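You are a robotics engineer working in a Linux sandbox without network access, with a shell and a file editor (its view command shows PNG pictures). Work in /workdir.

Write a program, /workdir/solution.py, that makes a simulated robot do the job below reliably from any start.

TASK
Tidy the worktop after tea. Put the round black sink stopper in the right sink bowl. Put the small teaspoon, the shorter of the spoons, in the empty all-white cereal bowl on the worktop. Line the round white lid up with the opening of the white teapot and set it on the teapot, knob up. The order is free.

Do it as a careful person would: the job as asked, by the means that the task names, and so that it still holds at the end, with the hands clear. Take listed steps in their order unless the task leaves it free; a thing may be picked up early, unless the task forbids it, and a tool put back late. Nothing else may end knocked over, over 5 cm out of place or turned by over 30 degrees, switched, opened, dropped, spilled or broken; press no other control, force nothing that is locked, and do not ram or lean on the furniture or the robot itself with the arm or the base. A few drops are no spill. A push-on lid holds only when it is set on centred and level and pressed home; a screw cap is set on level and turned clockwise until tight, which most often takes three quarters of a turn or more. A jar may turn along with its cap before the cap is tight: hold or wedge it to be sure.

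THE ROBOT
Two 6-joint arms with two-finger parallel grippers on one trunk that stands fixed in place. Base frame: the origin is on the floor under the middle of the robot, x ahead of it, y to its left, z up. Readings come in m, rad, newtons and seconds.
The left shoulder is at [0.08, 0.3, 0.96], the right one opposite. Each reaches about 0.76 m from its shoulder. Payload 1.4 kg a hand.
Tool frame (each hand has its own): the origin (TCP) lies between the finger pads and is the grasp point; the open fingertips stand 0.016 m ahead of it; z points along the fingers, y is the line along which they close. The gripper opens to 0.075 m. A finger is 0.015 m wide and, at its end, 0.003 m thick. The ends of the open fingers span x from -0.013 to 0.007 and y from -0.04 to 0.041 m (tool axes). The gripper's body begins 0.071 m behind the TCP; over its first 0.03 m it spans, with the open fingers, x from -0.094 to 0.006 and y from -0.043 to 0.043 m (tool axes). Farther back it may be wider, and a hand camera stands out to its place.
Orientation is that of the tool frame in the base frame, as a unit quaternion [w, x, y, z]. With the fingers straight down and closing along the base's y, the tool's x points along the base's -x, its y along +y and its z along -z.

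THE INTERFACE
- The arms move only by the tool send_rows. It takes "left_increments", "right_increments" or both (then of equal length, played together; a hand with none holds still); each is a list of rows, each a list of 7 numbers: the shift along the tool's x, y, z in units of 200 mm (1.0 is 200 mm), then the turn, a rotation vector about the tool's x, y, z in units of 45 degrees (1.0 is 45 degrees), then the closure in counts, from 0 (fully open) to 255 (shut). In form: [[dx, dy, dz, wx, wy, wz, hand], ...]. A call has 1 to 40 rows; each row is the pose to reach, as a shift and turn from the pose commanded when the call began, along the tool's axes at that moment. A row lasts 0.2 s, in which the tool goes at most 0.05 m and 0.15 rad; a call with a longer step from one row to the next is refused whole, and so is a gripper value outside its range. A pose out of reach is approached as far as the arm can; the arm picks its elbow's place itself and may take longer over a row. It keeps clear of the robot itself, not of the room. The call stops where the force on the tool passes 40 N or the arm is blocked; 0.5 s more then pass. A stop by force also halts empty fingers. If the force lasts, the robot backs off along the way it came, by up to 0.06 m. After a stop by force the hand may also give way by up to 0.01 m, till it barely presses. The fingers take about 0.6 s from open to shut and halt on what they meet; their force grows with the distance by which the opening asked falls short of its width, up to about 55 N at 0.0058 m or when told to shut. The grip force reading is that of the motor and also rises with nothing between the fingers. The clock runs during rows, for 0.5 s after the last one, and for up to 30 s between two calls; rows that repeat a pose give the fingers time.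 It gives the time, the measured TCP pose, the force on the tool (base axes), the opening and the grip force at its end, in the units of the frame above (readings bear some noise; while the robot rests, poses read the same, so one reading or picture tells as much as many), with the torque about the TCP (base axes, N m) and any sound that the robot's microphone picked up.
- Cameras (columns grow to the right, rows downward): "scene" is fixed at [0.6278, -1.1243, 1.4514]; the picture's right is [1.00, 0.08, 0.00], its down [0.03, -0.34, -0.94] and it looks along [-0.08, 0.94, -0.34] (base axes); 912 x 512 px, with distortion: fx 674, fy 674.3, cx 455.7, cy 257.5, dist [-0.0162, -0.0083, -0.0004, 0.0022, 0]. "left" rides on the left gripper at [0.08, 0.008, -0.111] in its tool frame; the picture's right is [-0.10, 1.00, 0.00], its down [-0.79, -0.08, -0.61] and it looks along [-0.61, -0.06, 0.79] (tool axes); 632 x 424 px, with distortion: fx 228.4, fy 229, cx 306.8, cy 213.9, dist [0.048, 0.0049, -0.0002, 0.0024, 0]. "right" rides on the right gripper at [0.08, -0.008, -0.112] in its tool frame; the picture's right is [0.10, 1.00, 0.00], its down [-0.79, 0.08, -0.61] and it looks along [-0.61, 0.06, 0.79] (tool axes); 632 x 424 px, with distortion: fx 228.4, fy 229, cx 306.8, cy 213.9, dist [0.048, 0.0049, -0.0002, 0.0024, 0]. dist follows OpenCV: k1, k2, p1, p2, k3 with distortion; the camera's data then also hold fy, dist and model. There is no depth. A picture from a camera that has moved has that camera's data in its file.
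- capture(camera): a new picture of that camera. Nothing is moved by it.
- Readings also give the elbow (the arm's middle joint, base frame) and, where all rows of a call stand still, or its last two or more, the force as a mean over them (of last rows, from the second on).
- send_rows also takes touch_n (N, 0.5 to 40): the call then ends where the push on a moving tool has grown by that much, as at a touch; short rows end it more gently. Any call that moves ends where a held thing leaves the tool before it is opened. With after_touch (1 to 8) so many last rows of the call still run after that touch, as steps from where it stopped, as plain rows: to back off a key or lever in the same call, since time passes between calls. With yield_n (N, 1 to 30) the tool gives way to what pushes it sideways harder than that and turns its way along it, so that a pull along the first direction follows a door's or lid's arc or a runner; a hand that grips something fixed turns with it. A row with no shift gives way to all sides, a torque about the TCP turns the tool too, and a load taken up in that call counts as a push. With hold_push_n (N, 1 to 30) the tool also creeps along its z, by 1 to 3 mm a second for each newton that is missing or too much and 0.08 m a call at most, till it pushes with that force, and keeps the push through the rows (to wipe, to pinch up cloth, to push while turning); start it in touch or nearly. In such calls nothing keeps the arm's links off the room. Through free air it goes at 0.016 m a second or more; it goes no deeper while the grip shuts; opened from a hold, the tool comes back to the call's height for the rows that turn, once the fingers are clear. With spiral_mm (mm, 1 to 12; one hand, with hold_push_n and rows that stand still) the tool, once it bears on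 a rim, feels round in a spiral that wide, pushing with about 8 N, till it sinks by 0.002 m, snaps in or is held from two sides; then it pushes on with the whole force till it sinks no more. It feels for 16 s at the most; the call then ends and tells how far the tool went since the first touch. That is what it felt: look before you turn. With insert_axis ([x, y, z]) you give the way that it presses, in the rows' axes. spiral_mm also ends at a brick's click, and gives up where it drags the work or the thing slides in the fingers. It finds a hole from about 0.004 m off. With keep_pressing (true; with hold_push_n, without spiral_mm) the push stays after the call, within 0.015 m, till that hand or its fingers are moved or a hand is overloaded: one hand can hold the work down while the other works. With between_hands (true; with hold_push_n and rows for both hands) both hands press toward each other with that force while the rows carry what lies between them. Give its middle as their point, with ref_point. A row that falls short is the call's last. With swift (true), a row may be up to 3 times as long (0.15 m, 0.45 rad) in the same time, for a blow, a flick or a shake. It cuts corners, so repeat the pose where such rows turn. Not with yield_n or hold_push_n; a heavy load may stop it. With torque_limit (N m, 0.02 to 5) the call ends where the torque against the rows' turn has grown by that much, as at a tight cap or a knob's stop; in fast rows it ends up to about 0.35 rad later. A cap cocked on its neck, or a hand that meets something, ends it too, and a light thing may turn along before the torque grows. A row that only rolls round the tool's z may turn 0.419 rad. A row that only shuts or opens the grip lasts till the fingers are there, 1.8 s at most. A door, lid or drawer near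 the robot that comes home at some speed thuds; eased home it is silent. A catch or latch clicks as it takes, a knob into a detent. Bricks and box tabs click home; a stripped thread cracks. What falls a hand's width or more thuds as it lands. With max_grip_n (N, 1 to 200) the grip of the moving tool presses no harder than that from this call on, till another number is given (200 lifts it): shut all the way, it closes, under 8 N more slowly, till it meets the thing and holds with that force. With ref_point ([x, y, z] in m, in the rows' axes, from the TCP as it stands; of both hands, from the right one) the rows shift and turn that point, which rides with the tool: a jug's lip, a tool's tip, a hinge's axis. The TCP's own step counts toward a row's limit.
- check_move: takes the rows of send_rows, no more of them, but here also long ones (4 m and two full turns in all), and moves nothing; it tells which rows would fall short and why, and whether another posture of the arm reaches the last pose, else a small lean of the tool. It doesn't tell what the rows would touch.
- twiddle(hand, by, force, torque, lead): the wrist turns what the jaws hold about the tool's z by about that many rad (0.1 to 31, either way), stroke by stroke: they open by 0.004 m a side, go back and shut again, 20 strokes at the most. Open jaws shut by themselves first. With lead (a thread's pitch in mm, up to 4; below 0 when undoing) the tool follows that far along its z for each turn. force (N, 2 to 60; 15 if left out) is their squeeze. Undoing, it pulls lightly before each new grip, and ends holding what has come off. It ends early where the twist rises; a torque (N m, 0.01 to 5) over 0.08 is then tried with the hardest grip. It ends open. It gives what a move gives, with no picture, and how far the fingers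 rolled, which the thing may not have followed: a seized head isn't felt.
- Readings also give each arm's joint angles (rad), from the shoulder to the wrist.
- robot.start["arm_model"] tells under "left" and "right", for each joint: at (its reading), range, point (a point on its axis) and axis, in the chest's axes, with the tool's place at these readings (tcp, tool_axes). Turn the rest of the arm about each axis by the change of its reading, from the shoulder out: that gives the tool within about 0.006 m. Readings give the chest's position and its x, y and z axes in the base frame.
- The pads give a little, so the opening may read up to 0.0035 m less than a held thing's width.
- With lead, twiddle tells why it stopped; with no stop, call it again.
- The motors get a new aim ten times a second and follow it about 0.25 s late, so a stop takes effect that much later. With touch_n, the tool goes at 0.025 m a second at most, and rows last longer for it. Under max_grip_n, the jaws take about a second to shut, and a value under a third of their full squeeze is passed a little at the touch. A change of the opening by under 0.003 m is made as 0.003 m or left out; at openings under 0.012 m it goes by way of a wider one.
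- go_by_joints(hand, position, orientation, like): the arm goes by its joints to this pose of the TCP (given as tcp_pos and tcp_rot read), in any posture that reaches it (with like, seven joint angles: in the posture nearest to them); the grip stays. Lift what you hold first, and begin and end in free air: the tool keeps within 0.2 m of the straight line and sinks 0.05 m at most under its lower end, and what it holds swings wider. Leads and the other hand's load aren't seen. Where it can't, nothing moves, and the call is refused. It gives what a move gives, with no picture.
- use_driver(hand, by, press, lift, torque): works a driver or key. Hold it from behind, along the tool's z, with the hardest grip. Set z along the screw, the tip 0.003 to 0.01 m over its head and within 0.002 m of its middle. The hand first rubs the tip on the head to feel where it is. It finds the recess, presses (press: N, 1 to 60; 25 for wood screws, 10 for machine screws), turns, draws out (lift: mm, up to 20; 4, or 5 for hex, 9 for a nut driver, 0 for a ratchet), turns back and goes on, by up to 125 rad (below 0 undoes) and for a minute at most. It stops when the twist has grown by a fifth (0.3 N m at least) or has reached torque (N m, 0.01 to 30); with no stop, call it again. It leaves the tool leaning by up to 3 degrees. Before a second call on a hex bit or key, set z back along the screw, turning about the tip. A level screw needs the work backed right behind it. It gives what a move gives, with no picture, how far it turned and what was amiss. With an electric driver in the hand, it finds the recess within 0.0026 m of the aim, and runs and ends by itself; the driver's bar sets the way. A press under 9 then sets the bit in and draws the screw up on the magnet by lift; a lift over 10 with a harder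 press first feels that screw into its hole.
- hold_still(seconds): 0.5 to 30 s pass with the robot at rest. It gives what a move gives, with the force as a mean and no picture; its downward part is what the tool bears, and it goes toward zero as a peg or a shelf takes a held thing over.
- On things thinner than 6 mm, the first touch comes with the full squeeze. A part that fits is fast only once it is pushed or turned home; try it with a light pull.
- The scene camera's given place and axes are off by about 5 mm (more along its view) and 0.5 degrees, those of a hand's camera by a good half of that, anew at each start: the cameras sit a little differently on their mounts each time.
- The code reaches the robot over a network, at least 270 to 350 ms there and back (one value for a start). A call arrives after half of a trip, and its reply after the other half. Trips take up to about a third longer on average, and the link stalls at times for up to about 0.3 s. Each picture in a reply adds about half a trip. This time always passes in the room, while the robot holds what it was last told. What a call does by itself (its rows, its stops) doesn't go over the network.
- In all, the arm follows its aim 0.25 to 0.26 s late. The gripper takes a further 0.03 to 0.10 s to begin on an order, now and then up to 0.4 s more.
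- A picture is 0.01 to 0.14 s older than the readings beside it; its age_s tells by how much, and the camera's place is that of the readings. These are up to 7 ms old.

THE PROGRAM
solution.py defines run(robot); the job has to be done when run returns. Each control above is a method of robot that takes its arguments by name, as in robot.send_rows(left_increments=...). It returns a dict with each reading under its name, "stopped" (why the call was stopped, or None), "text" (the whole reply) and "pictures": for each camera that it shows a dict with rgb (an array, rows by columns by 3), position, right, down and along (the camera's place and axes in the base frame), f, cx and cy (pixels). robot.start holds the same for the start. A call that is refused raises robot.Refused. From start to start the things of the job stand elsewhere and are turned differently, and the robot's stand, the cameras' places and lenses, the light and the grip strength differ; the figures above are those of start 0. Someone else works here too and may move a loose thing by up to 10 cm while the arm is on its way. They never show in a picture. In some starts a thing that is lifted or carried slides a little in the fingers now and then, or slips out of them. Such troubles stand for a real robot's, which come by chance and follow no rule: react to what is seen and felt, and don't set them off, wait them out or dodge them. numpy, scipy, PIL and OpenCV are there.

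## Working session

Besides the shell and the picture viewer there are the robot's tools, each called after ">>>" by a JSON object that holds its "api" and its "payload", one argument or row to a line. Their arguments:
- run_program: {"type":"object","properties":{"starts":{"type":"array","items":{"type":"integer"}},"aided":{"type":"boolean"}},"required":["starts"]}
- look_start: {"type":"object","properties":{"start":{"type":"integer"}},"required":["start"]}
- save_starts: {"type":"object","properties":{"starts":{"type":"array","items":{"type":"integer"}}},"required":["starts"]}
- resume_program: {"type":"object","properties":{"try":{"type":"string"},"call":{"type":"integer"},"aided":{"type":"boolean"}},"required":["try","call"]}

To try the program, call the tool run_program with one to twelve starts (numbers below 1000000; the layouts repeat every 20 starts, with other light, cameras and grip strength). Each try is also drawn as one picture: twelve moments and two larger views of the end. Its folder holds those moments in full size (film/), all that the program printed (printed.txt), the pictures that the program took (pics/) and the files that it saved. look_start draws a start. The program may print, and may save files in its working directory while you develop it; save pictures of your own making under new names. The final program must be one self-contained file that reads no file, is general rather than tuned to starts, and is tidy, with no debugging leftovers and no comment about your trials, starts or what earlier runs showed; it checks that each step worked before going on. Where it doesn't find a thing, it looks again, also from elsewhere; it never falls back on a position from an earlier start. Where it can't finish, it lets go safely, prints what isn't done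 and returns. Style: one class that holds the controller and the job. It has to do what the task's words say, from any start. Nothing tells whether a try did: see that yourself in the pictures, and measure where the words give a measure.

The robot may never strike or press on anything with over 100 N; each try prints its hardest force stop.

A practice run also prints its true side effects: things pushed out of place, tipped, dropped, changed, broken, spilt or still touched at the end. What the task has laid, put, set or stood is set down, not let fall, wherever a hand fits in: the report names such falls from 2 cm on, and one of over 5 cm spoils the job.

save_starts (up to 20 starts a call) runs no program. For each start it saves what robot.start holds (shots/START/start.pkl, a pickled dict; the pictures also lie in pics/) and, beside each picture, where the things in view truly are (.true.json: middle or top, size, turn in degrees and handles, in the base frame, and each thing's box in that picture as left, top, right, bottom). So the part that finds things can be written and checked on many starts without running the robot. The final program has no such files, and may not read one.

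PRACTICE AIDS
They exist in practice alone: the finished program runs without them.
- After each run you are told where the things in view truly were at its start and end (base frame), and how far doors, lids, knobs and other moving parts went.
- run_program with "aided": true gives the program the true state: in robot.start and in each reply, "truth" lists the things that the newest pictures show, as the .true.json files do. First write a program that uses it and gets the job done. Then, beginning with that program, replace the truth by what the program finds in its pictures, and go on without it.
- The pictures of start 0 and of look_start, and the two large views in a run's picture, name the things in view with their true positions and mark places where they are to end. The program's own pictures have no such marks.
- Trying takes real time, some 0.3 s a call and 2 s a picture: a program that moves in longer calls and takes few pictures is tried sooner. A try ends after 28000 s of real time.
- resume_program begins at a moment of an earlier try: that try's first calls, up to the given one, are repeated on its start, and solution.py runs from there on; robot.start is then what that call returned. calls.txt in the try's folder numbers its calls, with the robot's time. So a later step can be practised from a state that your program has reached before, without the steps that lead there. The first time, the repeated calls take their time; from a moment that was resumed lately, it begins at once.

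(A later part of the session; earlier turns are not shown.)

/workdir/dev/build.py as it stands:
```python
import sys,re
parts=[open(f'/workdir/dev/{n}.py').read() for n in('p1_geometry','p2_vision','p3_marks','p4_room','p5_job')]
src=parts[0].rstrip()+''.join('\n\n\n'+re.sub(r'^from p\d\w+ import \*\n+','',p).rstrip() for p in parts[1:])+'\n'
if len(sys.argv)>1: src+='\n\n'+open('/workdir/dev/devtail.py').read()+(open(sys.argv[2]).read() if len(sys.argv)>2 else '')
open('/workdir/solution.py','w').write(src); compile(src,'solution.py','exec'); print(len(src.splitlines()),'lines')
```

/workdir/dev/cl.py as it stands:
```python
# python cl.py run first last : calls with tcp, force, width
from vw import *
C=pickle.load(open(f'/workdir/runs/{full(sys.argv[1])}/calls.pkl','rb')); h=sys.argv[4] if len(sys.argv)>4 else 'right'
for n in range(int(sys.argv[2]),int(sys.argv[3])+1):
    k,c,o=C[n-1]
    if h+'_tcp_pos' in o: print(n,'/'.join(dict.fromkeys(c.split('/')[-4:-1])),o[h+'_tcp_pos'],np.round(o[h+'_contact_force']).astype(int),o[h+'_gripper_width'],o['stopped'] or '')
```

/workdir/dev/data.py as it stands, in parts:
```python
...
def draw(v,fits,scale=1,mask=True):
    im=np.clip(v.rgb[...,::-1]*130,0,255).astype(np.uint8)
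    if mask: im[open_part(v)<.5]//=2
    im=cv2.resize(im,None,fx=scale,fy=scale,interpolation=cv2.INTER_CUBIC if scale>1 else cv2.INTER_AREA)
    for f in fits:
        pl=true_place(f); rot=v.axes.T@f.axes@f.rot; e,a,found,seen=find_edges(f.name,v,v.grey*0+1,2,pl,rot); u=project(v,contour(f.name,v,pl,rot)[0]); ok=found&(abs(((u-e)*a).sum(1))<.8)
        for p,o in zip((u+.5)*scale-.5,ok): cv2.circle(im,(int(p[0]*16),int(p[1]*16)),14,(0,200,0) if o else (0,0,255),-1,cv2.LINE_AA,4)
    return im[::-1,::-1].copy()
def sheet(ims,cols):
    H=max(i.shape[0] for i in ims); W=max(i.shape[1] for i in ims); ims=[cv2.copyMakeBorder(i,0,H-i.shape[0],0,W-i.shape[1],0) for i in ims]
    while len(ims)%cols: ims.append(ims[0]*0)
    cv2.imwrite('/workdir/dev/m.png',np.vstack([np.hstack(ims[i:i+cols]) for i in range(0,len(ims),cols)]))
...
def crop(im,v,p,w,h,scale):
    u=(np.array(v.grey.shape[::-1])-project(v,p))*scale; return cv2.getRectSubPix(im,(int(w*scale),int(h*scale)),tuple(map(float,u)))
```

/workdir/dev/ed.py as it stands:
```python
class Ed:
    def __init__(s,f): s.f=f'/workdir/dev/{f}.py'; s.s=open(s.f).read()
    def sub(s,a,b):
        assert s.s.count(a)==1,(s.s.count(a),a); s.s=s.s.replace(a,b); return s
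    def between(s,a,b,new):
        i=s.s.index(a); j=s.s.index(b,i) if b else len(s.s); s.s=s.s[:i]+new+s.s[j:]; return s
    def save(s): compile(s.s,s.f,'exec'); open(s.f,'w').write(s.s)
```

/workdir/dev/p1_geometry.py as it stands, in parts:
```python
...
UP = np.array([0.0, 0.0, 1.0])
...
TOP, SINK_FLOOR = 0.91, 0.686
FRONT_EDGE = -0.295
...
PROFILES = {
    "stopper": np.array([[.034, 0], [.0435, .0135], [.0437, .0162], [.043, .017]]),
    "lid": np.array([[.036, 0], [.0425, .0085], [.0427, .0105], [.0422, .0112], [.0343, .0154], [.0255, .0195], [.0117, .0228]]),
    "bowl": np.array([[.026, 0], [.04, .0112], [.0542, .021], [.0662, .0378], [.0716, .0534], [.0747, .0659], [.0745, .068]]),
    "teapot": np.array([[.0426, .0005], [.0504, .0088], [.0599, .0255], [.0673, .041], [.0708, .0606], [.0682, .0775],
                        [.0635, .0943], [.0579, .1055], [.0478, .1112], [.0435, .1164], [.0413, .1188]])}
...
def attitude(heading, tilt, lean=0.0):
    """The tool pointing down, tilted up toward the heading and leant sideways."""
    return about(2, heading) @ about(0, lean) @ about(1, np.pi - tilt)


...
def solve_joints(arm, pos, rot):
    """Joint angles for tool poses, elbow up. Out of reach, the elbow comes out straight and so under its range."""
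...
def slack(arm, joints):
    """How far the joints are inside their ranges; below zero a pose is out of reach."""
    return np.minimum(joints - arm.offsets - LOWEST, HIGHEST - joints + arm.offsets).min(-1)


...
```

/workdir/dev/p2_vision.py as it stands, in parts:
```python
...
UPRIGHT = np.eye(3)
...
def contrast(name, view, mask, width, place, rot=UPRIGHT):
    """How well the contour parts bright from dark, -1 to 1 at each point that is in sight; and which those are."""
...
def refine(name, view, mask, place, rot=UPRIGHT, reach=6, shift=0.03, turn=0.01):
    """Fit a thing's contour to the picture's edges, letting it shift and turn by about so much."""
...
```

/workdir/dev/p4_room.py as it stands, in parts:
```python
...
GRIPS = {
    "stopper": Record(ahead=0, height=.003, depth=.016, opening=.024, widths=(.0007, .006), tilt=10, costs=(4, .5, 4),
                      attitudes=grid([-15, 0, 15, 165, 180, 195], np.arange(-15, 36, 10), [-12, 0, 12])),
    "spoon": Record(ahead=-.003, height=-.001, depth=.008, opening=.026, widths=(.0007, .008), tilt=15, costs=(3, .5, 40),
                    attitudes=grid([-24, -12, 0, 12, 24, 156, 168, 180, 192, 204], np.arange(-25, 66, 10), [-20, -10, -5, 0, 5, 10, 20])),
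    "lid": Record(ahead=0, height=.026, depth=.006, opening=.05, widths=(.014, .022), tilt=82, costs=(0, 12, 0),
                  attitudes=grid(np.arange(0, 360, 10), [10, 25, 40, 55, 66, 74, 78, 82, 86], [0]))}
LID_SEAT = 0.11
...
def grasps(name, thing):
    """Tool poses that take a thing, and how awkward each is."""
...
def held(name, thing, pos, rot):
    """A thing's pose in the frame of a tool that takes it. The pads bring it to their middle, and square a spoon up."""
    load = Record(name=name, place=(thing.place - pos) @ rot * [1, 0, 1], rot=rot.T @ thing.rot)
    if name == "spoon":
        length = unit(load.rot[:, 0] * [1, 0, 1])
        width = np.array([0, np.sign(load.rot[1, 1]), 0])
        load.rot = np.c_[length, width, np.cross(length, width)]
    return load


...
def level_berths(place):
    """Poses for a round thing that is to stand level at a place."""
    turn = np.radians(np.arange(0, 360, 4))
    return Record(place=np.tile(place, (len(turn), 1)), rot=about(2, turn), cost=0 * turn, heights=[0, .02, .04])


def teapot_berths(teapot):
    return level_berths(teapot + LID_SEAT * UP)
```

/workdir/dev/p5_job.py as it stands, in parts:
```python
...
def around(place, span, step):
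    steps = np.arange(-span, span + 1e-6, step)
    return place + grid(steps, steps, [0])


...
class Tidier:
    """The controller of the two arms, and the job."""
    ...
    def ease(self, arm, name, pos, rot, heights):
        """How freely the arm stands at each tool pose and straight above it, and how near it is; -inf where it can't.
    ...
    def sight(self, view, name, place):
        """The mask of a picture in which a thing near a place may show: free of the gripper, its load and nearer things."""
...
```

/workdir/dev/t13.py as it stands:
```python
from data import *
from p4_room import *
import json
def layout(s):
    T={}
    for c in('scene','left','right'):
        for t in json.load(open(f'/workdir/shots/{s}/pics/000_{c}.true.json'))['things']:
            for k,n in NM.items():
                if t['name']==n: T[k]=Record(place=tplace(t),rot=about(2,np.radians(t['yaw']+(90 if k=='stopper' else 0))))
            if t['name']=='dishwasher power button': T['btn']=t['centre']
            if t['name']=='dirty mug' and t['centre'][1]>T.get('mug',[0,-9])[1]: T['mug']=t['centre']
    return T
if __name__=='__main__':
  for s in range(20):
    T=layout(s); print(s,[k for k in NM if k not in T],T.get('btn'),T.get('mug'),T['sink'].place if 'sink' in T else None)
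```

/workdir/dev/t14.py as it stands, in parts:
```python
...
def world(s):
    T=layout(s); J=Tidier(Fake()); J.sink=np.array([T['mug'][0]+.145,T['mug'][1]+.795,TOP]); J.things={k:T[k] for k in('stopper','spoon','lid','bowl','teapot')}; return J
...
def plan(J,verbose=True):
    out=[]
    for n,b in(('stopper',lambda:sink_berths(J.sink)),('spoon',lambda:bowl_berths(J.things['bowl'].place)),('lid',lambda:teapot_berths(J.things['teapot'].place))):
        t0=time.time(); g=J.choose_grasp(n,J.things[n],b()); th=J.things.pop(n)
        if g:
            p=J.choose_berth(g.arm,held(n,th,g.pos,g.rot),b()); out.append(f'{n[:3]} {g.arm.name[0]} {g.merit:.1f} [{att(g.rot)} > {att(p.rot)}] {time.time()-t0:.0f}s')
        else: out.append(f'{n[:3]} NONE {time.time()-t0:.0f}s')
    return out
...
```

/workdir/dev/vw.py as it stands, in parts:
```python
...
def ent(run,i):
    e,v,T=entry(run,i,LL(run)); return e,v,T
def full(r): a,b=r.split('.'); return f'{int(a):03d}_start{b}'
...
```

```bash
cd /workdir/dev; python - <<'E'
from ed import Ed
Ed('p4_room').sub('''and square a spoon up."""''','''and square a flat grip up."""''').sub('if name == "spoon":\n        length','if name != "lid":\n        length').save()
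from t14 import *
J=world(6); J.things.pop('spoon'); J.things.pop('stopper'); b=teapot_berths(J.things['teapot'].place); print(J.things['teapot'].place,J.sink)
for d in (.045,.06,.096):
  th=Record(place=np.array([J.sink[0]+FRONT_EDGE+d,-.1,TOP]),rot=UPRIGHT); w=grasps('lid',th); a=J.arms[0]; m=J.ease(a,'lid',w.pos,w.rot,[0,.02,.045]); t=GRIPS['lid'].attitudes[:,1]
  print(d,{int(k):round(m[t==k].max(),1) for k in np.unique(t)})
for a in J.arms:
  for tilt in (66,74,78,82,86,90):
    rot=attitude(np.radians(np.arange(-60,60,2)),np.radians(tilt)); pos=J.things['teapot'].place+(.11+.035)*UP-.006*rot[:,:,2]
    print(a.name,tilt,[ (slack(a,solve_joints(a,pos+h*UP,rot)).max().round(2)) for h in(0,.02,.04)],solve_joints(a,pos,rot)[:,2].max().round(2))
E
```

```text
[ 0.743 -0.028  0.91 ] [0.725 0.227 0.91 ]
0.045 {10: np.float64(-inf), 25: np.float64(1.9), 40: np.float64(1.9), 55: np.float64(1.9), 66: np.float64(1.8), 74: np.float64(1.8), 78: np.float64(1.8), 82: np.float64(1.8), 86: np.float64(1.7)}
0.06 {10: np.float64(-inf), 25: np.float64(1.9), 40: np.float64(1.9), 55: np.float64(1.9), 66: np.float64(1.8), 74: np.float64(1.8), 78: np.float64(1.8), 82: np.float64(1.8), 86: np.float64(1.7)}
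0.096 {10: np.float64(-inf), 25: np.float64(1.5), 40: np.float64(1.9), 55: np.float64(1.9), 66: np.float64(1.8), 74: np.float64(1.8), 78: np.float64(1.8), 82: np.float64(1.8), 86: np.float64(1.7)}
right 66 [np.float64(-0.31), np.float64(-0.31), np.float64(-0.31)] 0.24
right 74 [np.float64(-0.31), np.float64(-0.31), np.float64(-0.31)] 0.24
right 78 [np.float64(-0.31), np.float64(-0.31), np.float64(-0.31)] 0.24
right 82 [np.float64(0.05), np.float64(-0.18), np.float64(-0.31)] 0.6
right 86 [np.float64(0.23), np.float64(0.12), np.float64(-0.05)] 0.78
right 90 [np.float64(0.34), np.float64(0.26), np.float64(0.16)] 0.89
left 66 [np.float64(-0.31), np.float64(-0.31), np.float64(-0.31)] 0.24
left 74 [np.float64(-0.31), np.float64(-0.31), np.float64(-0.31)] 0.24
left 78 [np.float64(-0.31), np.float64(-0.31), np.float64(-0.31)] 0.24
left 82 [np.float64(-0.31), np.float64(-0.31), np.float64(-0.31)] 0.24
left 86 [np.float64(-0.31), np.float64(-0.31), np.float64(-0.31)] 0.24
left 90 [np.float64(-0.02), np.float64(-0.31), np.float64(-0.31)] 0.53
```

```bash
cd /workdir/dev; python - <<'E'
from ed import Ed
Ed('p4_room').sub('[10, 25, 40, 55, 66, 74, 78, 82, 86]','[10, 25, 40, 55, 66, 74, 78, 82, 86, 90, 94]').sub('heights=[0, .02, .04])','heights=[0, .016, .032])').save()
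from t14 import *
for s in (0,6,10,16,17): print(s,' | '.join(plan(world(s))))
E
python build.py dev
```

```text
0 sto l 3.3 [h-22 t15 l0 > h90 t15 l-7] 1s | spo r 2.0 [h83 t45 l-5 > h15 t63 l0] 0s | lid r 3.4 [h44 t82 l0 > h26 t82 l0] 0s
6 sto l 2.3 [h-33 t35 l0 > h74 t33 l-16] 2s | spo r 2.7 [h82 t35 l0 > h-0 t62 l0] 0s | lid r 2.4 [h3 t90 l0 > h24 t90 l0] 0s
10 sto l 3.3 [h-73 t15 l0 > h90 t15 l-7] 2s | spo r 3.5 [h61 t25 l0 > h-0 t58 l0] 0s | lid r 3.4 [h29 t82 l0 > h22 t82 l0] 0s
16 sto l 3.6 [h-84 t15 l0 > h90 t15 l0] 0s | spo r 3.5 [h79 t25 l0 > h15 t58 l0] 0s | lid r 2.8 [h2 t74 l0 > h32 t74 l0] 0s
17 sto l 2.1 [h-94 t36 l12 > h74 t33 l-16] 1s | spo r 2.5 [h-67 t35 l5 > h-0 t60 l0] 0s | lid r 3.4 [h54 t82 l0 > h26 t82 l0] 0s
1235 lines
```

>>> {"api": "run_program", "payload": {
  "starts": [6,13,17,19],
  "aided": true
}}

```text
start 6: the program ran to its end; ended at 380 s after 176 calls; force stops 0; side effects: none; picture: runs/016_start6/film.png
truly, at the start (base frame, m): sink stopper middle [0.479, 0.287, 0.918], turned 57.0 degrees; teaspoon middle [0.472, -0.263, 0.917], turned -74.0 degrees; cereal bowl middle [0.689, -0.246, 0.944], turned 85.0 degrees; teapot lid middle [0.526, 0.014, 0.93], turned 163.0 degrees; teapot middle [0.739, -0.027, 0.969], turned -12.0 degrees; dishwasher program dial middle [0.44, -0.271, 0.777], turned to 0.0 degrees (shut 0.0, open 240.0); dishwasher power button middle [0.449, -0.213, 0.771], slid to -0.0 (shut 0.0, open 0.002); dishwasher start button middle [0.449, -0.549, 0.771], slid to -0.0 (shut 0.0, open 0.002); dirty mug middle [0.58, -0.568, 0.957], turned -90.0 degrees; right sink cupboard door middle [0.461, 0.169, 0.495], turned to 0.0 degrees (shut 0.0, open 100.0)
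truly, at the end (base frame, m): sink stopper middle [0.655, 0.194, 0.694], turned 17.0 degrees; right sink bowl top [0.725, 0.227, 0.686], turned -90.0 degrees; teaspoon middle [0.718, -0.25, 0.957], turned -171.0 degrees; cereal bowl middle [0.689, -0.245, 0.944], turned 84.0 degrees; teapot lid middle [0.743, -0.025, 1.039], turned -171.0 degrees; teapot middle [0.74, -0.027, 0.969], turned -12.0 degrees; dishwasher program dial middle [0.44, -0.271, 0.777], turned to 0.0 degrees (shut 0.0, open 240.0); dishwasher power button middle [0.449, -0.213, 0.771], slid to -0.0 (shut 0.0, open 0.002); dirty mug middle [0.58, -0.568, 0.957], turned -90.0 degrees; dishwasher start button middle [0.449, -0.549, 0.771], slid to -0.0 (shut 0.0, open 0.002)
truly, parts that move: dishwasher program dial turns from 0 (shut) to 240 (open) degrees: 0 at the start, 0 to 0 on the way, 0 at the end; dishwasher power button slides from 0 (shut) to 2 (open) mm: -0 at the start, -0 to -0 on the way, -0 at the end; dishwasher start button slides from 0 (shut) to 2 (open) mm: -0 at the start, -0 to -0 on the way, -0 at the end; right sink cupboard door turns from 0 (shut) to 100 (open) degrees: 0 at the start, 0 to 0 on the way, 0 at the end; disposer button slides from 0 (shut) to 6 (open) mm: -0 at the start, -0 to -0 on the way, -0 at the end; soap pump slides from 0 (shut) to 14 (open) mm: -0 at the start, -0 to -0 on the way, -0 at the end; soap pump collar turns from 0 (shut) to 70 (open) degrees: 0 at the start, 0 to 0 on the way, 0 at the end; tap spout turns from -50 (shut) to 50 (open) degrees: 50 at the start, 50 to 50 on the way, 50 at the end
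stow stopper: the fingers missed the stopper
Done.

start 13: the program ran to its end; ended at 484 s after 208 calls; force stops 0; side effects: none; picture: runs/016_start13/film.png
truly, at the start (base frame, m): sink stopper middle [0.423, 0.233, 0.918], turned -65.0 degrees; teaspoon middle [0.457, -0.192, 0.917], turned 5.0 degrees; cereal bowl middle [0.658, -0.172, 0.944], turned 177.0 degrees; teapot lid middle [0.421, 0.069, 0.93], turned 87.0 degrees; teapot middle [0.696, -0.01, 0.969], turned 0.0 degrees; dishwasher program dial middle [0.39, -0.221, 0.777], turned to 0.0 degrees (shut 0.0, open 240.0); dishwasher power button middle [0.399, -0.163, 0.771], slid to -0.0 (shut 0.0, open 0.002); dishwasher start button middle [0.399, -0.499, 0.771], slid to -0.0 (shut 0.0, open 0.002); dirty mug middle [0.53, -0.518, 0.957], turned -90.0 degrees; right sink cupboard door middle [0.411, 0.219, 0.495], turned to 0.0 degrees (shut 0.0, open 100.0); dirty mug middle [0.51, -0.668, 0.957], turned -90.0 degrees; dirty fork middle [0.672, -0.49, 0.921], turned -86.0 degrees; dishwasher door middle [0.436, -0.261, 0.467], turned to -0.0 degrees (shut 0.0, open 88.0)
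truly, at the end (base frame, m): sink stopper middle [0.607, 0.277, 0.694], turned 0.0 degrees; teaspoon middle [0.636, -0.171, 0.957], turned -20.0 degrees; cereal bowl middle [0.661, -0.18, 0.944], turned -168.0 degrees; teapot lid middle [0.705, -0.011, 1.039], turned 107.0 degrees; teapot middle [0.698, -0.009, 0.969], turned -2.0 degrees; dirty mug middle [0.53, -0.518, 0.957], turned -90.0 degrees; dishwasher start button middle [0.399, -0.499, 0.771], slid to -0.0 (shut 0.0, open 0.002); dishwasher program dial middle [0.39, -0.221, 0.777], turned to 0.0 degrees (shut 0.0, open 240.0); dishwasher power button middle [0.399, -0.163, 0.771], slid to -0.0 (shut 0.0, open 0.002); dirty mug middle [0.51, -0.668, 0.957], turned -90.0 degrees
truly, parts that move: dishwasher program dial turns from 0 (shut) to 240 (open) degrees: 0 at the start, 0 to 0 on the way, 0 at the end; dishwasher power button slides from 0 (shut) to 2 (open) mm: -0 at the start, -0 to -0 on the way, -0 at the end; dishwasher start button slides from 0 (shut) to 2 (open) mm: -0 at the start, -0 to -0 on the way, -0 at the end; right sink cupboard door turns from 0 (shut) to 100 (open) degrees: 0 at the start, 0 to 0 on the way, 0 at the end; dishwasher door turns from 0 (shut) to 88 (open) degrees: -0 at the start, -0 to -0 on the way, -0 at the end; tap spout turns from -50 (shut) to 50 (open) degrees: 50 at the start, 50 to 50 on the way, 50 at the end; soap pump slides from 0 (shut) to 14 (open) mm: -0 at the start, -0 to -0 on the way, -0 at the end; soap pump collar turns from 0 (shut) to 70 (open) degrees: 0 at the start, 0 to 0 on the way, 0 at the end
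fit lid: the lid was not found
Done.

start 17: the program ran to its end; ended at 357 s after 166 calls; force stops 0; side effects: none; picture: runs/016_start17/film.png
truly, at the start (base frame, m): sink stopper middle [0.493, 0.148, 0.918], turned -4.0 degrees; teaspoon middle [0.524, -0.227, 0.917], turned 89.0 degrees; cereal bowl middle [0.679, -0.255, 0.944], turned 79.0 degrees; teapot lid middle [0.464, -0.042, 0.93], turned -176.0 degrees; teapot middle [0.696, -0.044, 0.969], turned 158.0 degrees; dishwasher program dial middle [0.44, -0.271, 0.777], turned to 0.0 degrees (shut 0.0, open 240.0); dishwasher power button middle [0.449, -0.213, 0.771], slid to -0.0 (shut 0.0, open 0.002); dishwasher start button middle [0.449, -0.549, 0.771], slid to -0.0 (shut 0.0, open 0.002); dirty mug middle [0.58, -0.568, 0.957], turned -90.0 degrees; right sink cupboard door middle [0.461, 0.169, 0.495], turned to 0.0 degrees (shut 0.0, open 100.0)
truly, at the end (base frame, m): sink stopper middle [0.651, 0.187, 0.694], turned -1.0 degrees; right sink bowl top [0.725, 0.227, 0.686], turned -90.0 degrees; cereal bowl middle [0.679, -0.255, 0.944], turned 80.0 degrees; teapot lid middle [0.695, -0.043, 1.039], turned -129.0 degrees; teapot middle [0.696, -0.044, 0.969], turned 158.0 degrees; dishwasher program dial middle [0.44, -0.271, 0.777], turned to 0.0 degrees (shut 0.0, open 240.0); dishwasher power button middle [0.449, -0.213, 0.771], slid to -0.0 (shut 0.0, open 0.002); dirty mug middle [0.58, -0.568, 0.957], turned -90.0 degrees; dishwasher start button middle [0.449, -0.549, 0.771], slid to -0.0 (shut 0.0, open 0.002)
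truly, parts that move: dishwasher program dial turns from 0 (shut) to 240 (open) degrees: 0 at the start, 0 to 0 on the way, 0 at the end; dishwasher power button slides from 0 (shut) to 2 (open) mm: -0 at the start, -0 to -0 on the way, -0 at the end; dishwasher start button slides from 0 (shut) to 2 (open) mm: -0 at the start, -0 to -0 on the way, -0 at the end; right sink cupboard door turns from 0 (shut) to 100 (open) degrees: 0 at the start, 0 to 0 on the way, 0 at the end; soap pump slides from 0 (shut) to 14 (open) mm: -0 at the start, -0 to -0 on the way, -0 at the end; soap pump collar turns from 0 (shut) to 70 (open) degrees: 0 at the start, 0 to 0 on the way, 0 at the end; tap lever turns from 0 (shut) to 30 (open) degrees: 0 at the start, 0 to 0 on the way, 0 at the end; disposer button slides from 0 (shut) to 6 (open) mm: -0 at the start, -0 to -0 on the way, -0 at the end
Done.

start 19: the program ran to its end; ended at 531 s after 231 calls; force stops 0; side effects: none; picture: runs/016_start19/film.png
truly, at the start (base frame, m): sink stopper middle [0.436, 0.284, 0.918], turned -36.0 degrees; teaspoon middle [0.506, -0.172, 0.917], turned 172.0 degrees; cereal bowl middle [0.7, -0.18, 0.944], turned -90.0 degrees; teapot lid middle [0.451, 0.085, 0.93], turned 111.0 degrees; teapot middle [0.701, 0.033, 0.969], turned 178.0 degrees; dishwasher program dial middle [0.39, -0.221, 0.777], turned to 0.0 degrees (shut 0.0, open 240.0); dishwasher power button middle [0.399, -0.163, 0.771], slid to -0.0 (shut 0.0, open 0.002); dishwasher start button middle [0.399, -0.499, 0.771], slid to -0.0 (shut 0.0, open 0.002); dirty mug middle [0.53, -0.518, 0.957], turned -90.0 degrees; left sink cupboard door middle [0.411, 0.573, 0.495], turned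 to 0.0 degrees (shut 0.0, open 88.0); dirty mug middle [0.51, -0.668, 0.957], turned -90.0 degrees; dirty fork middle [0.672, -0.49, 0.921], turned -86.0 degrees; dishwasher door middle [0.436, -0.261, 0.467], turned to -0.0 degrees (shut 0.0, open 88.0)
truly, at the end (base frame, m): sink stopper middle [0.588, 0.319, 0.694], turned -15.0 degrees; right sink bowl top [0.675, 0.277, 0.686], turned -90.0 degrees; teaspoon middle [0.728, -0.176, 0.957], turned -166.0 degrees; cereal bowl middle [0.7, -0.18, 0.944], turned -90.0 degrees; teapot lid middle [0.7, 0.033, 1.039], turned 111.0 degrees; teapot middle [0.701, 0.033, 0.969], turned 178.0 degrees; dirty mug middle [0.53, -0.518, 0.957], turned -90.0 degrees; dishwasher program dial middle [0.39, -0.221, 0.777], turned to 0.0 degrees (shut 0.0, open 240.0); dishwasher start button middle [0.399, -0.499, 0.771], slid to -0.0 (shut 0.0, open 0.002); dishwasher power button middle [0.399, -0.163, 0.771], slid to -0.0 (shut 0.0, open 0.002); dirty mug middle [0.51, -0.668, 0.957], turned -90.0 degrees
truly, parts that move: dishwasher program dial turns from 0 (shut) to 240 (open) degrees: 0 at the start, 0 to 0 on the way, 0 at the end; dishwasher power button slides from 0 (shut) to 2 (open) mm: -0 at the start, -0 to -0 on the way, -0 at the end; dishwasher start button slides from 0 (shut) to 2 (open) mm: -0 at the start, -0 to -0 on the way, -0 at the end; left sink cupboard door turns from 0 (shut) to 88 (open) degrees: 0 at the start, 0 to 0 on the way, 0 at the end; dishwasher door turns from 0 (shut) to 88 (open) degrees: -0 at the start, -0 to -0 on the way, -0 at the end; tap spout turns from -50 (shut) to 50 (open) degrees: 50 at the start, 50 to 50 on the way, 50 at the end; right sink cupboard door turns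 from 0 (shut) to 100 (open) degrees: 0 at the start, 0 to 0 on the way, 0 at the end; tap heat knob turns from 0 (shut) to 60 (open) degrees: 0 at the start, 0 to 0 on the way, 0 at the end
fit lid: right hand out of reach, approached as far as the arm can
fit lid: the lid was not found
fit lid: the lid was not found
Not done: the lid is not on the teapot.
```

```bash
cd /workdir; for r in runs/016_*; do echo $r; cut -c1-170 $r/trace.txt; done
```

```text
runs/016_start13
[28] survey 8 [0.68  0.282] teapot e[6,3,1] yaw0 | bowl e[6,3,0] | lid e[6,3,0] | stopper e[6,4,0] yaw-1 | spoon e[3,1,0] yaw-3
[30] look #8 l stopper e[5,4,-3] yaw5 q0.72 d0.21
[33] look #9 l stopper e[5,3,-2] yaw11 q0.60 d0.19
[44] lower 11 [0.3,0.1,4.4] push [-1  1 -9] F [-4  1  3]
[45] grip 0.002
[60] lower 11 [0.1,-0.3,4.4] push [-2  0 -6] F [ 0 -1  1]
   [65] TRUTH sink stopper [0.422, 0.234, 0.956] -> [0.607, 0.277, 0.694] 0.0 0
      dish q0.93 [-0.6,3.9,-2.9]
[69] look #12 r spoon e[6,1,0] yaw2 q0.66 d0.21
[72] look #13 r spoon e[1,1,0] yaw4 q0.44 d0.15
[84] lower 12 [0.6,1.0,0.9] push [-4 -2 -9] F [-1 -1  4]
[85] grip 0.002
[90] look #15 r bowl e[7,1,2] q0.92 d0.25
[109] lower 18 [3.2,1.2,7.5] push [ -4  -5 -23] F [-1  2  4]
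   [114] TRUTH teaspoon [0.631, -0.163, 1.049] -> [0.636, -0.171, 0.957] -20.0 34
   [114] TRUTH cereal bowl [0.658, -0.172, 0.944] -> [0.661, -0.18, 0.944] -168.0 0
[117] look #17 r lid MISSED
[121] look #18 l lid MISSED
[124] look #19 l lid MISSED
[128] look #20 r lid MISSED
[130] look #21 r lid MISSED
[133] look #22 l lid MISSED
[136] look #23 r lid MISSED
[139] look #24 r lid MISSED
[142] look #25 l lid MISSED
[145] look #26 r lid MISSED
[149] look #27 l lid MISSED
[153] look #28 r lid MISSED
[153] FAIL fit lid: the lid was not found
[157] look #29 r lid MISSED
[161] look #30 l lid MISSED
[163] look #31 l lid e[4,2,1] q1.00 d0.24
[165] look #32 l lid e[2,1,1] q1.00 d0.20
[169] look #33 l lid e[9,0,3] q0.82 d0.19
[180] lower 8 [1.0,0.1,0.4] push [-1  0 -3] F [0 0 3]
[181] grip 0.0184
[186] look #34 l teapot e[7,2,2] yaw0 q0.59 d0.31
[189] lid in hand #35 q0.76 [1.2,1.3,-0.3]
      rim q0.81 [4.8,4.8,-0.7]
[191] lid in hand #36 q0.74 [0.1,-0.3,-0.5]
[200] lower 9 [0.8,-0.3,4.6] push [  0   2 -17] F [ 4 -2  3]
   [205] TRUTH teapot lid [0.7, -0.01, 1.063] -> [0.705, -0.011, 1.039] 107.0 0
[205] seam q0.89 [1.0,0.8,1.4] [ 0.018 -0.011]
[208] end 483.9 cpu 26 pics 38
runs/016_start17
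[28] survey 8 [0.722 0.23 ] teapot e[-1,1,1] yaw-2 | bowl e[-1,1,0] | lid e[-2,1,0] | stopper e[-2,2,0] yaw-2 | spoon e[-3,6,0] yaw-2
[31] look #8 l stopper e[-2,0,-1] yaw-8 q0.85 d0.21
[34] look #9 l stopper e[-2,2,-1] yaw10 q0.72 d0.19
[45] lower 11 [0.3,1.0,4.7] push [  0   0 -17] F [0 0 6]
[46] grip 0.0027
[60] lower 10 [1.5,0.6,6.3] push [-4 -1 -7] F [4 0 0]
   [65] TRUTH sink stopper [0.493, 0.146, 0.965] -> [0.651, 0.187, 0.694] -1.0 0
      dish q0.92 [-3.3,-4.4,-1.7]
[70] look #12 r spoon e[-2,2,0] yaw1 q0.51 d0.21
[73] look #13 r spoon e[-6,4,0] yaw2 q0.62 d0.16
[84] lower 11 [-0.1,-0.3,1.5] push [ 0  2 -7] F [-4 -2  0]
[85] grip 0.0019
[90] look #15 r bowl MISSED
[94] look #16 r bowl e[-3,0,1] q0.93 d0.28
[109] lower 12 [1.1,0.5,3.7] push [ -4  -1 -19] F [-1 -1  2]
   [114] TRUTH teaspoon [0.566, -0.239, 1.015] -> [0.709, -0.253, 0.957] 161.0 35
[116] look #18 r lid e[-3,0,2] q0.87 d0.19
[126] lower 8 [0.1,0.4,-0.4] push [-2  0 -6] F [-1  1  2]
[127] grip 0.0188
[131] look #19 r teapot e[1,0,1] yaw-2 q0.65 d0.31
[134] lid in hand #20 q0.77 [0.5,0.4,0.8]
      rim q0.74 [2.0,-0.7,1.5]
[136] lid in hand #21 q0.85 [0.1,0.2,-0.1]
[144] lower 8 [0.0,0.7,7.0] push [  1   0 -20] F [-4 -1  2]
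[147] lid in hand #22 q0.81 [-0.1,-0.4,0.1]
      rim q0.75 [-0.5,-0.5,0.0]
[149] lid in hand #23 q0.82 [0.0,0.3,0.1]
[159] lower 10 [0.8,0.8,3.2] push [  1  -2 -15] F [ 0 -1  4]
   [164] TRUTH teapot lid [0.694, -0.045, 1.066] -> [0.695, -0.043, 1.039] -129.0 0
[164] seam q0.90 [0.7,-0.4,0.2] [0.014 0.012]
[166] end 357.1 cpu 23 pics 25
runs/016_start19
[28] survey 8 [0.672 0.278] teapot e[-2,-1,1] yaw2 | bowl e[-3,-1,0] | lid e[-3,0,0] | stopper e[-2,1,0] yaw-6 | spoon e[-4,-4,0] yaw1
[30] look #8 l stopper e[-3,0,-2] yaw6 q0.72 d0.19
[33] look #9 l stopper e[-3,0,-1] yaw6 q0.64 d0.19
[44] lower 11 [-0.1,-0.1,2.0] push [ 5 -1 -7] F [-4  1  1]
[45] grip 0.002
[60] lower 11 [0.9,-0.2,7.8] push [ -8  -1 -18] F [-2  0  5]
   [65] TRUTH sink stopper [0.434, 0.285, 0.956] -> [0.588, 0.319, 0.694] -15.0 0
      dish q0.79 [-1.8,2.8,0.5]
[69] look #12 r spoon e[-10,-1,0] yaw-1 q0.61 d0.21
[72] look #13 r spoon e[-6,-2,0] yaw1 q0.67 d0.18
[84] lower 12 [0.6,0.1,1.4] push [ -2  -1 -12] F [2 1 5]
[85] grip 0.0055
[90] look #15 r bowl e[-2,-7,1] q0.92 d0.24
[106] lower 14 [0.3,0.6,5.5] push [ -4  -1 -17] F [2 1 3]
   [111] TRUTH teaspoon [0.707, -0.228, 1.058] -> [0.728, -0.176, 0.957] -166.0 34
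[114] look #17 r lid e[-2,2,4] q0.78 d0.21
[127] lower 10 [0.2,-0.7,0.8] push [ 0 -1 -6] F [0 0 2]
[128] grip 0.0185
[132] look #18 r teapot e[-1,-1,2] yaw2 q0.44 d0.30
[135] lid in hand #19 q0.74 [0.6,0.2,-1.0]
      rim q0.77 [2.1,-3.6,0.1]
[137] lid in hand #20 q0.76 [0.0,0.2,0.1]
[147] lower 10 [0.9,1.5,3.7] push [ -2  -3 -24] F [4 2 4]
   [148] STOP fit_lid/fit_lid/let_go/grip/grip/play None [('right hand out of reach, approached as far as the arm can', "row 1 (row 1: the arm can't take that pose from t
[148] FAIL fit lid: right hand out of reach, approached as far as the arm can
   [155] TRUTH teapot lid [0.693, 0.033, 1.063] -> [0.7, 0.033, 1.039] 111.0 0
[155] look #21 l lid MISSED
[158] look #22 r lid MISSED
[161] look #23 l lid MISSED
[165] look #24 r lid MISSED
[168] look #25 r lid MISSED
[172] look #26 l lid MISSED
[176] look #27 l lid MISSED
[180] look #28 r lid MISSED
[183] look #29 r lid MISSED
[186] look #30 r lid MISSED
[189] look #31 l lid MISSED
[191] look #32 l lid MISSED
[191] FAIL fit lid: the lid was not found
[195] look #33 r lid MISSED
[199] look #34 l lid MISSED
[202] look #35 l lid MISSED
[205] look #36 r lid MISSED
[209] look #37 r lid MISSED
[212] look #38 r lid MISSED
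[215] look #39 r lid MISSED
[217] look #40 r lid MISSED
[221] look #41 l lid MISSED
[224] look #42 l lid MISSED
[226] look #43 l lid MISSED
[228] look #44 l lid MISSED
[228] FAIL fit lid: the lid was not found
[231] end 531.2 cpu 28 pics 45
runs/016_start6
[28] survey 8 [0.736 0.222] teapot e[10,-7,1] yaw6 | bowl e[8,-8,0] | lid e[10,-5,0] | stopper e[13,-2,0] yaw-3 | spoon e[5,-8,0] yaw-0
[30] look #8 l stopper e[15,-9,1] yaw-87 q0.72 d0.22
[34] look #9 l stopper e[15,-4,3] yaw-3 q0.62 d0.19
[44] lower 10 [0.5,0.1,7.9] push [ -2   0 -16] F [ 2 -2  7]
[45] grip 0.0
[46] FAIL stow stopper: the fingers missed the stopper
   [52] TRUTH sink stopper [0.479, 0.287, 0.918] -> [0.483, 0.29, 0.918] 58.0 0
[52] look #10 r spoon e[5,-12,0] yaw-1 q0.64 d0.20
[55] look #11 r spoon e[3,-13,0] yaw0 q0.59 d0.17
[64] lower 9 [0.1,-0.4,0.9] push [-1  1 -6] F [-4  1  0]
[65] grip 0.0024
[71] look #13 r bowl e[6,-14,-2] q0.60 d0.25
[92] lower 19 [0.6,0.1,2.3] push [-10   0 -27] F [1 0 2]
   [97] TRUTH teaspoon [0.67, -0.176, 1.057] -> [0.718, -0.25, 0.957] -171.0 35
[100] look #15 r lid e[10,-3,3] q0.87 d0.19
[115] lower 12 [0.4,0.1,0.6] push [-2 -1 -8] F [0 0 1]
[116] grip 0.0184
[121] look #16 r teapot e[14,-13,0] yaw6 q0.45 d0.32
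[123] lid in hand #17 q0.76 [3.2,0.7,-1.0]
      rim q0.70 [-4.5,2.1,0.5]
[125] lid in hand #18 q0.77 [0.1,0.3,-0.1]
[133] lower 8 [-0.0,0.2,3.1] push [  0   2 -15] F [-8 -3  0]
   [138] TRUTH teapot lid [0.744, -0.032, 1.07] -> [0.743, -0.025, 1.039] -171.0 0
[138] seam q0.92 [2.5,0.9,1.3] [0.009 0.015]
[142] look #20 l stopper e[15,-8,2] yaw2 q0.80 d0.22
[145] look #21 l stopper e[15,-7,1] yaw-4 q0.79 d0.18
[156] lower 11 [1.4,0.7,0.8] push [-3 -1 -8] F [0 0 4]
[157] grip 0.002
[168] lower 7 [1.5,-0.2,28.2] push [ -9   2 -22] F [3 0 3]
   [173] TRUTH sink stopper [0.483, 0.291, 0.955] -> [0.655, 0.194, 0.694] 17.0 0
      dish q0.98 [10.2,-5.6,21.5]
[176] end 380.1 cpu 24 pics 24
```

```bash
cd /workdir/dev; grep -o "STOP.*" ../runs/016_start19/trace.txt | cut -c60-500; python cl.py 16.19 145 148; python - <<'E' && echo ok
from vw import *
ims=[]
for r,i,n in(('16.13',17,'lid'),('16.13',18,'lid'),('16.13',29,'lid'),('16.13',33,'lid'),('16.17',15,'bowl'),('16.6',13,'bowl'),('16.6',8,'stopper'),('16.19',18,'teapot')):
    e,v,T=ent(full(r),i); p=e['things'][n].place; m=Tidier.sight(Record(things=e['things']),v,n,p)
    P=around(p,.02,.005); sc=contrast(n,v,m,.005,P)[0].mean(-1)
    f=refine(n,v,m,P[sc.argmax()],reach=6); g=refine(n,v,m,p,reach=6)
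    print(r,i,n,'score',sc.max().round(2),P[sc.argmax()]-p,f'q{f.quality:.2f} seen {f.seen:.2f}',f.place-p,f'| q{g.quality:.2f}',g.place-p,'cam',v.pos-p)
    sc=1.6 if n in('lid','stopper') else .9
    im=draw(v,[g],sc,False); ims.append(crop(im,v,p+UP*PROFILES[n][:,1].mean(),390/sc,260/sc,sc))
    if n=='lid': w=cv2.cvtColor(cv2.resize(np.clip(v.white*110,0,255).astype(np.uint8),None,fx=sc,fy=sc),cv2.COLOR_GRAY2BGR)[::-1,::-1].copy(); ims.append(crop(w,v,p+.01*UP,390/sc,260/sc,sc))
sheet(ims[:8:2]+ims[1:8:2]+ims[8:],4)
E
```

```text
nd out of reach, approached as far as the arm can', "row 1 (row 1: the arm can't take that pose from this posture; short by 0.0 m and 0.07 rad)")]
145 lower/nudge [0.6927, 0.0334, 1.0733] [0 2 3] 0.0185 
146 lower/nudge [0.6927, 0.0341, 1.0735] [5 3 4] 0.0185 
147 lower/nudge [0.6924, 0.0344, 1.0735] [4 2 4] 0.0185 
148 let_go/grip [0.6923, 0.0344, 1.0745] [3 1 1] 0.0506 
16.13 17 lid score 0.25 [0.02 0.02 0.  ] q0.04 seen 1.00 [0.011 0.02  0.004] | q-0.00 [-0.003 -0.     0.006] cam [-0.149  0.008  0.137]
16.13 18 lid score 0.31 [ 0.005 -0.015  0.   ] q0.03 seen 1.00 [ 0.005 -0.016 -0.001] | q0.01 [ 0.006 -0.007 -0.01 ] cam [-0.156  0.1    0.178]
16.13 29 lid score 0.19 [0.01 0.02 0.  ] q0.01 seen 1.00 [ 0.016  0.024 -0.012] | q0.01 [ 0.002 -0.004  0.003] cam [-0.08  -0.121  0.142]
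16.13 33 lid score 0.98 [ 0.01  -0.005  0.   ] q0.82 seen 1.00 [ 0.006 -0.     0.002] | q0.51 [0.    0.007 0.009] cam [-0.049  0.128  0.133]
16.17 15 bowl score 0.93 [-0.005  0.     0.   ] q0.97 seen 0.90 [-0.001 -0.001  0.002] | q0.95 [-0.001 -0.001  0.002] cam [-0.179 -0.027  0.178]
16.6 13 bowl score 0.99 [ 0.    -0.005  0.   ] q0.62 seen 1.00 [-0.002 -0.006 -0.002] | q0.44 [ 0.002 -0.007 -0.004] cam [-0.17   0.063  0.176]
16.6 8 stopper score 0.99 [ 0.005 -0.01   0.   ] q0.85 seen 1.00 [ 0.001 -0.005  0.004] | q0.52 [-0.001 -0.002  0.005] cam [-0.084  0.073  0.182]
16.19 18 teapot score 0.8 [ 0.    -0.005  0.   ] q0.44 seen 1.00 [ 0.001 -0.001  0.002] | q0.43 [ 0.001 -0.001  0.002] cam [-0.255  0.036  0.16 ]
ok
```

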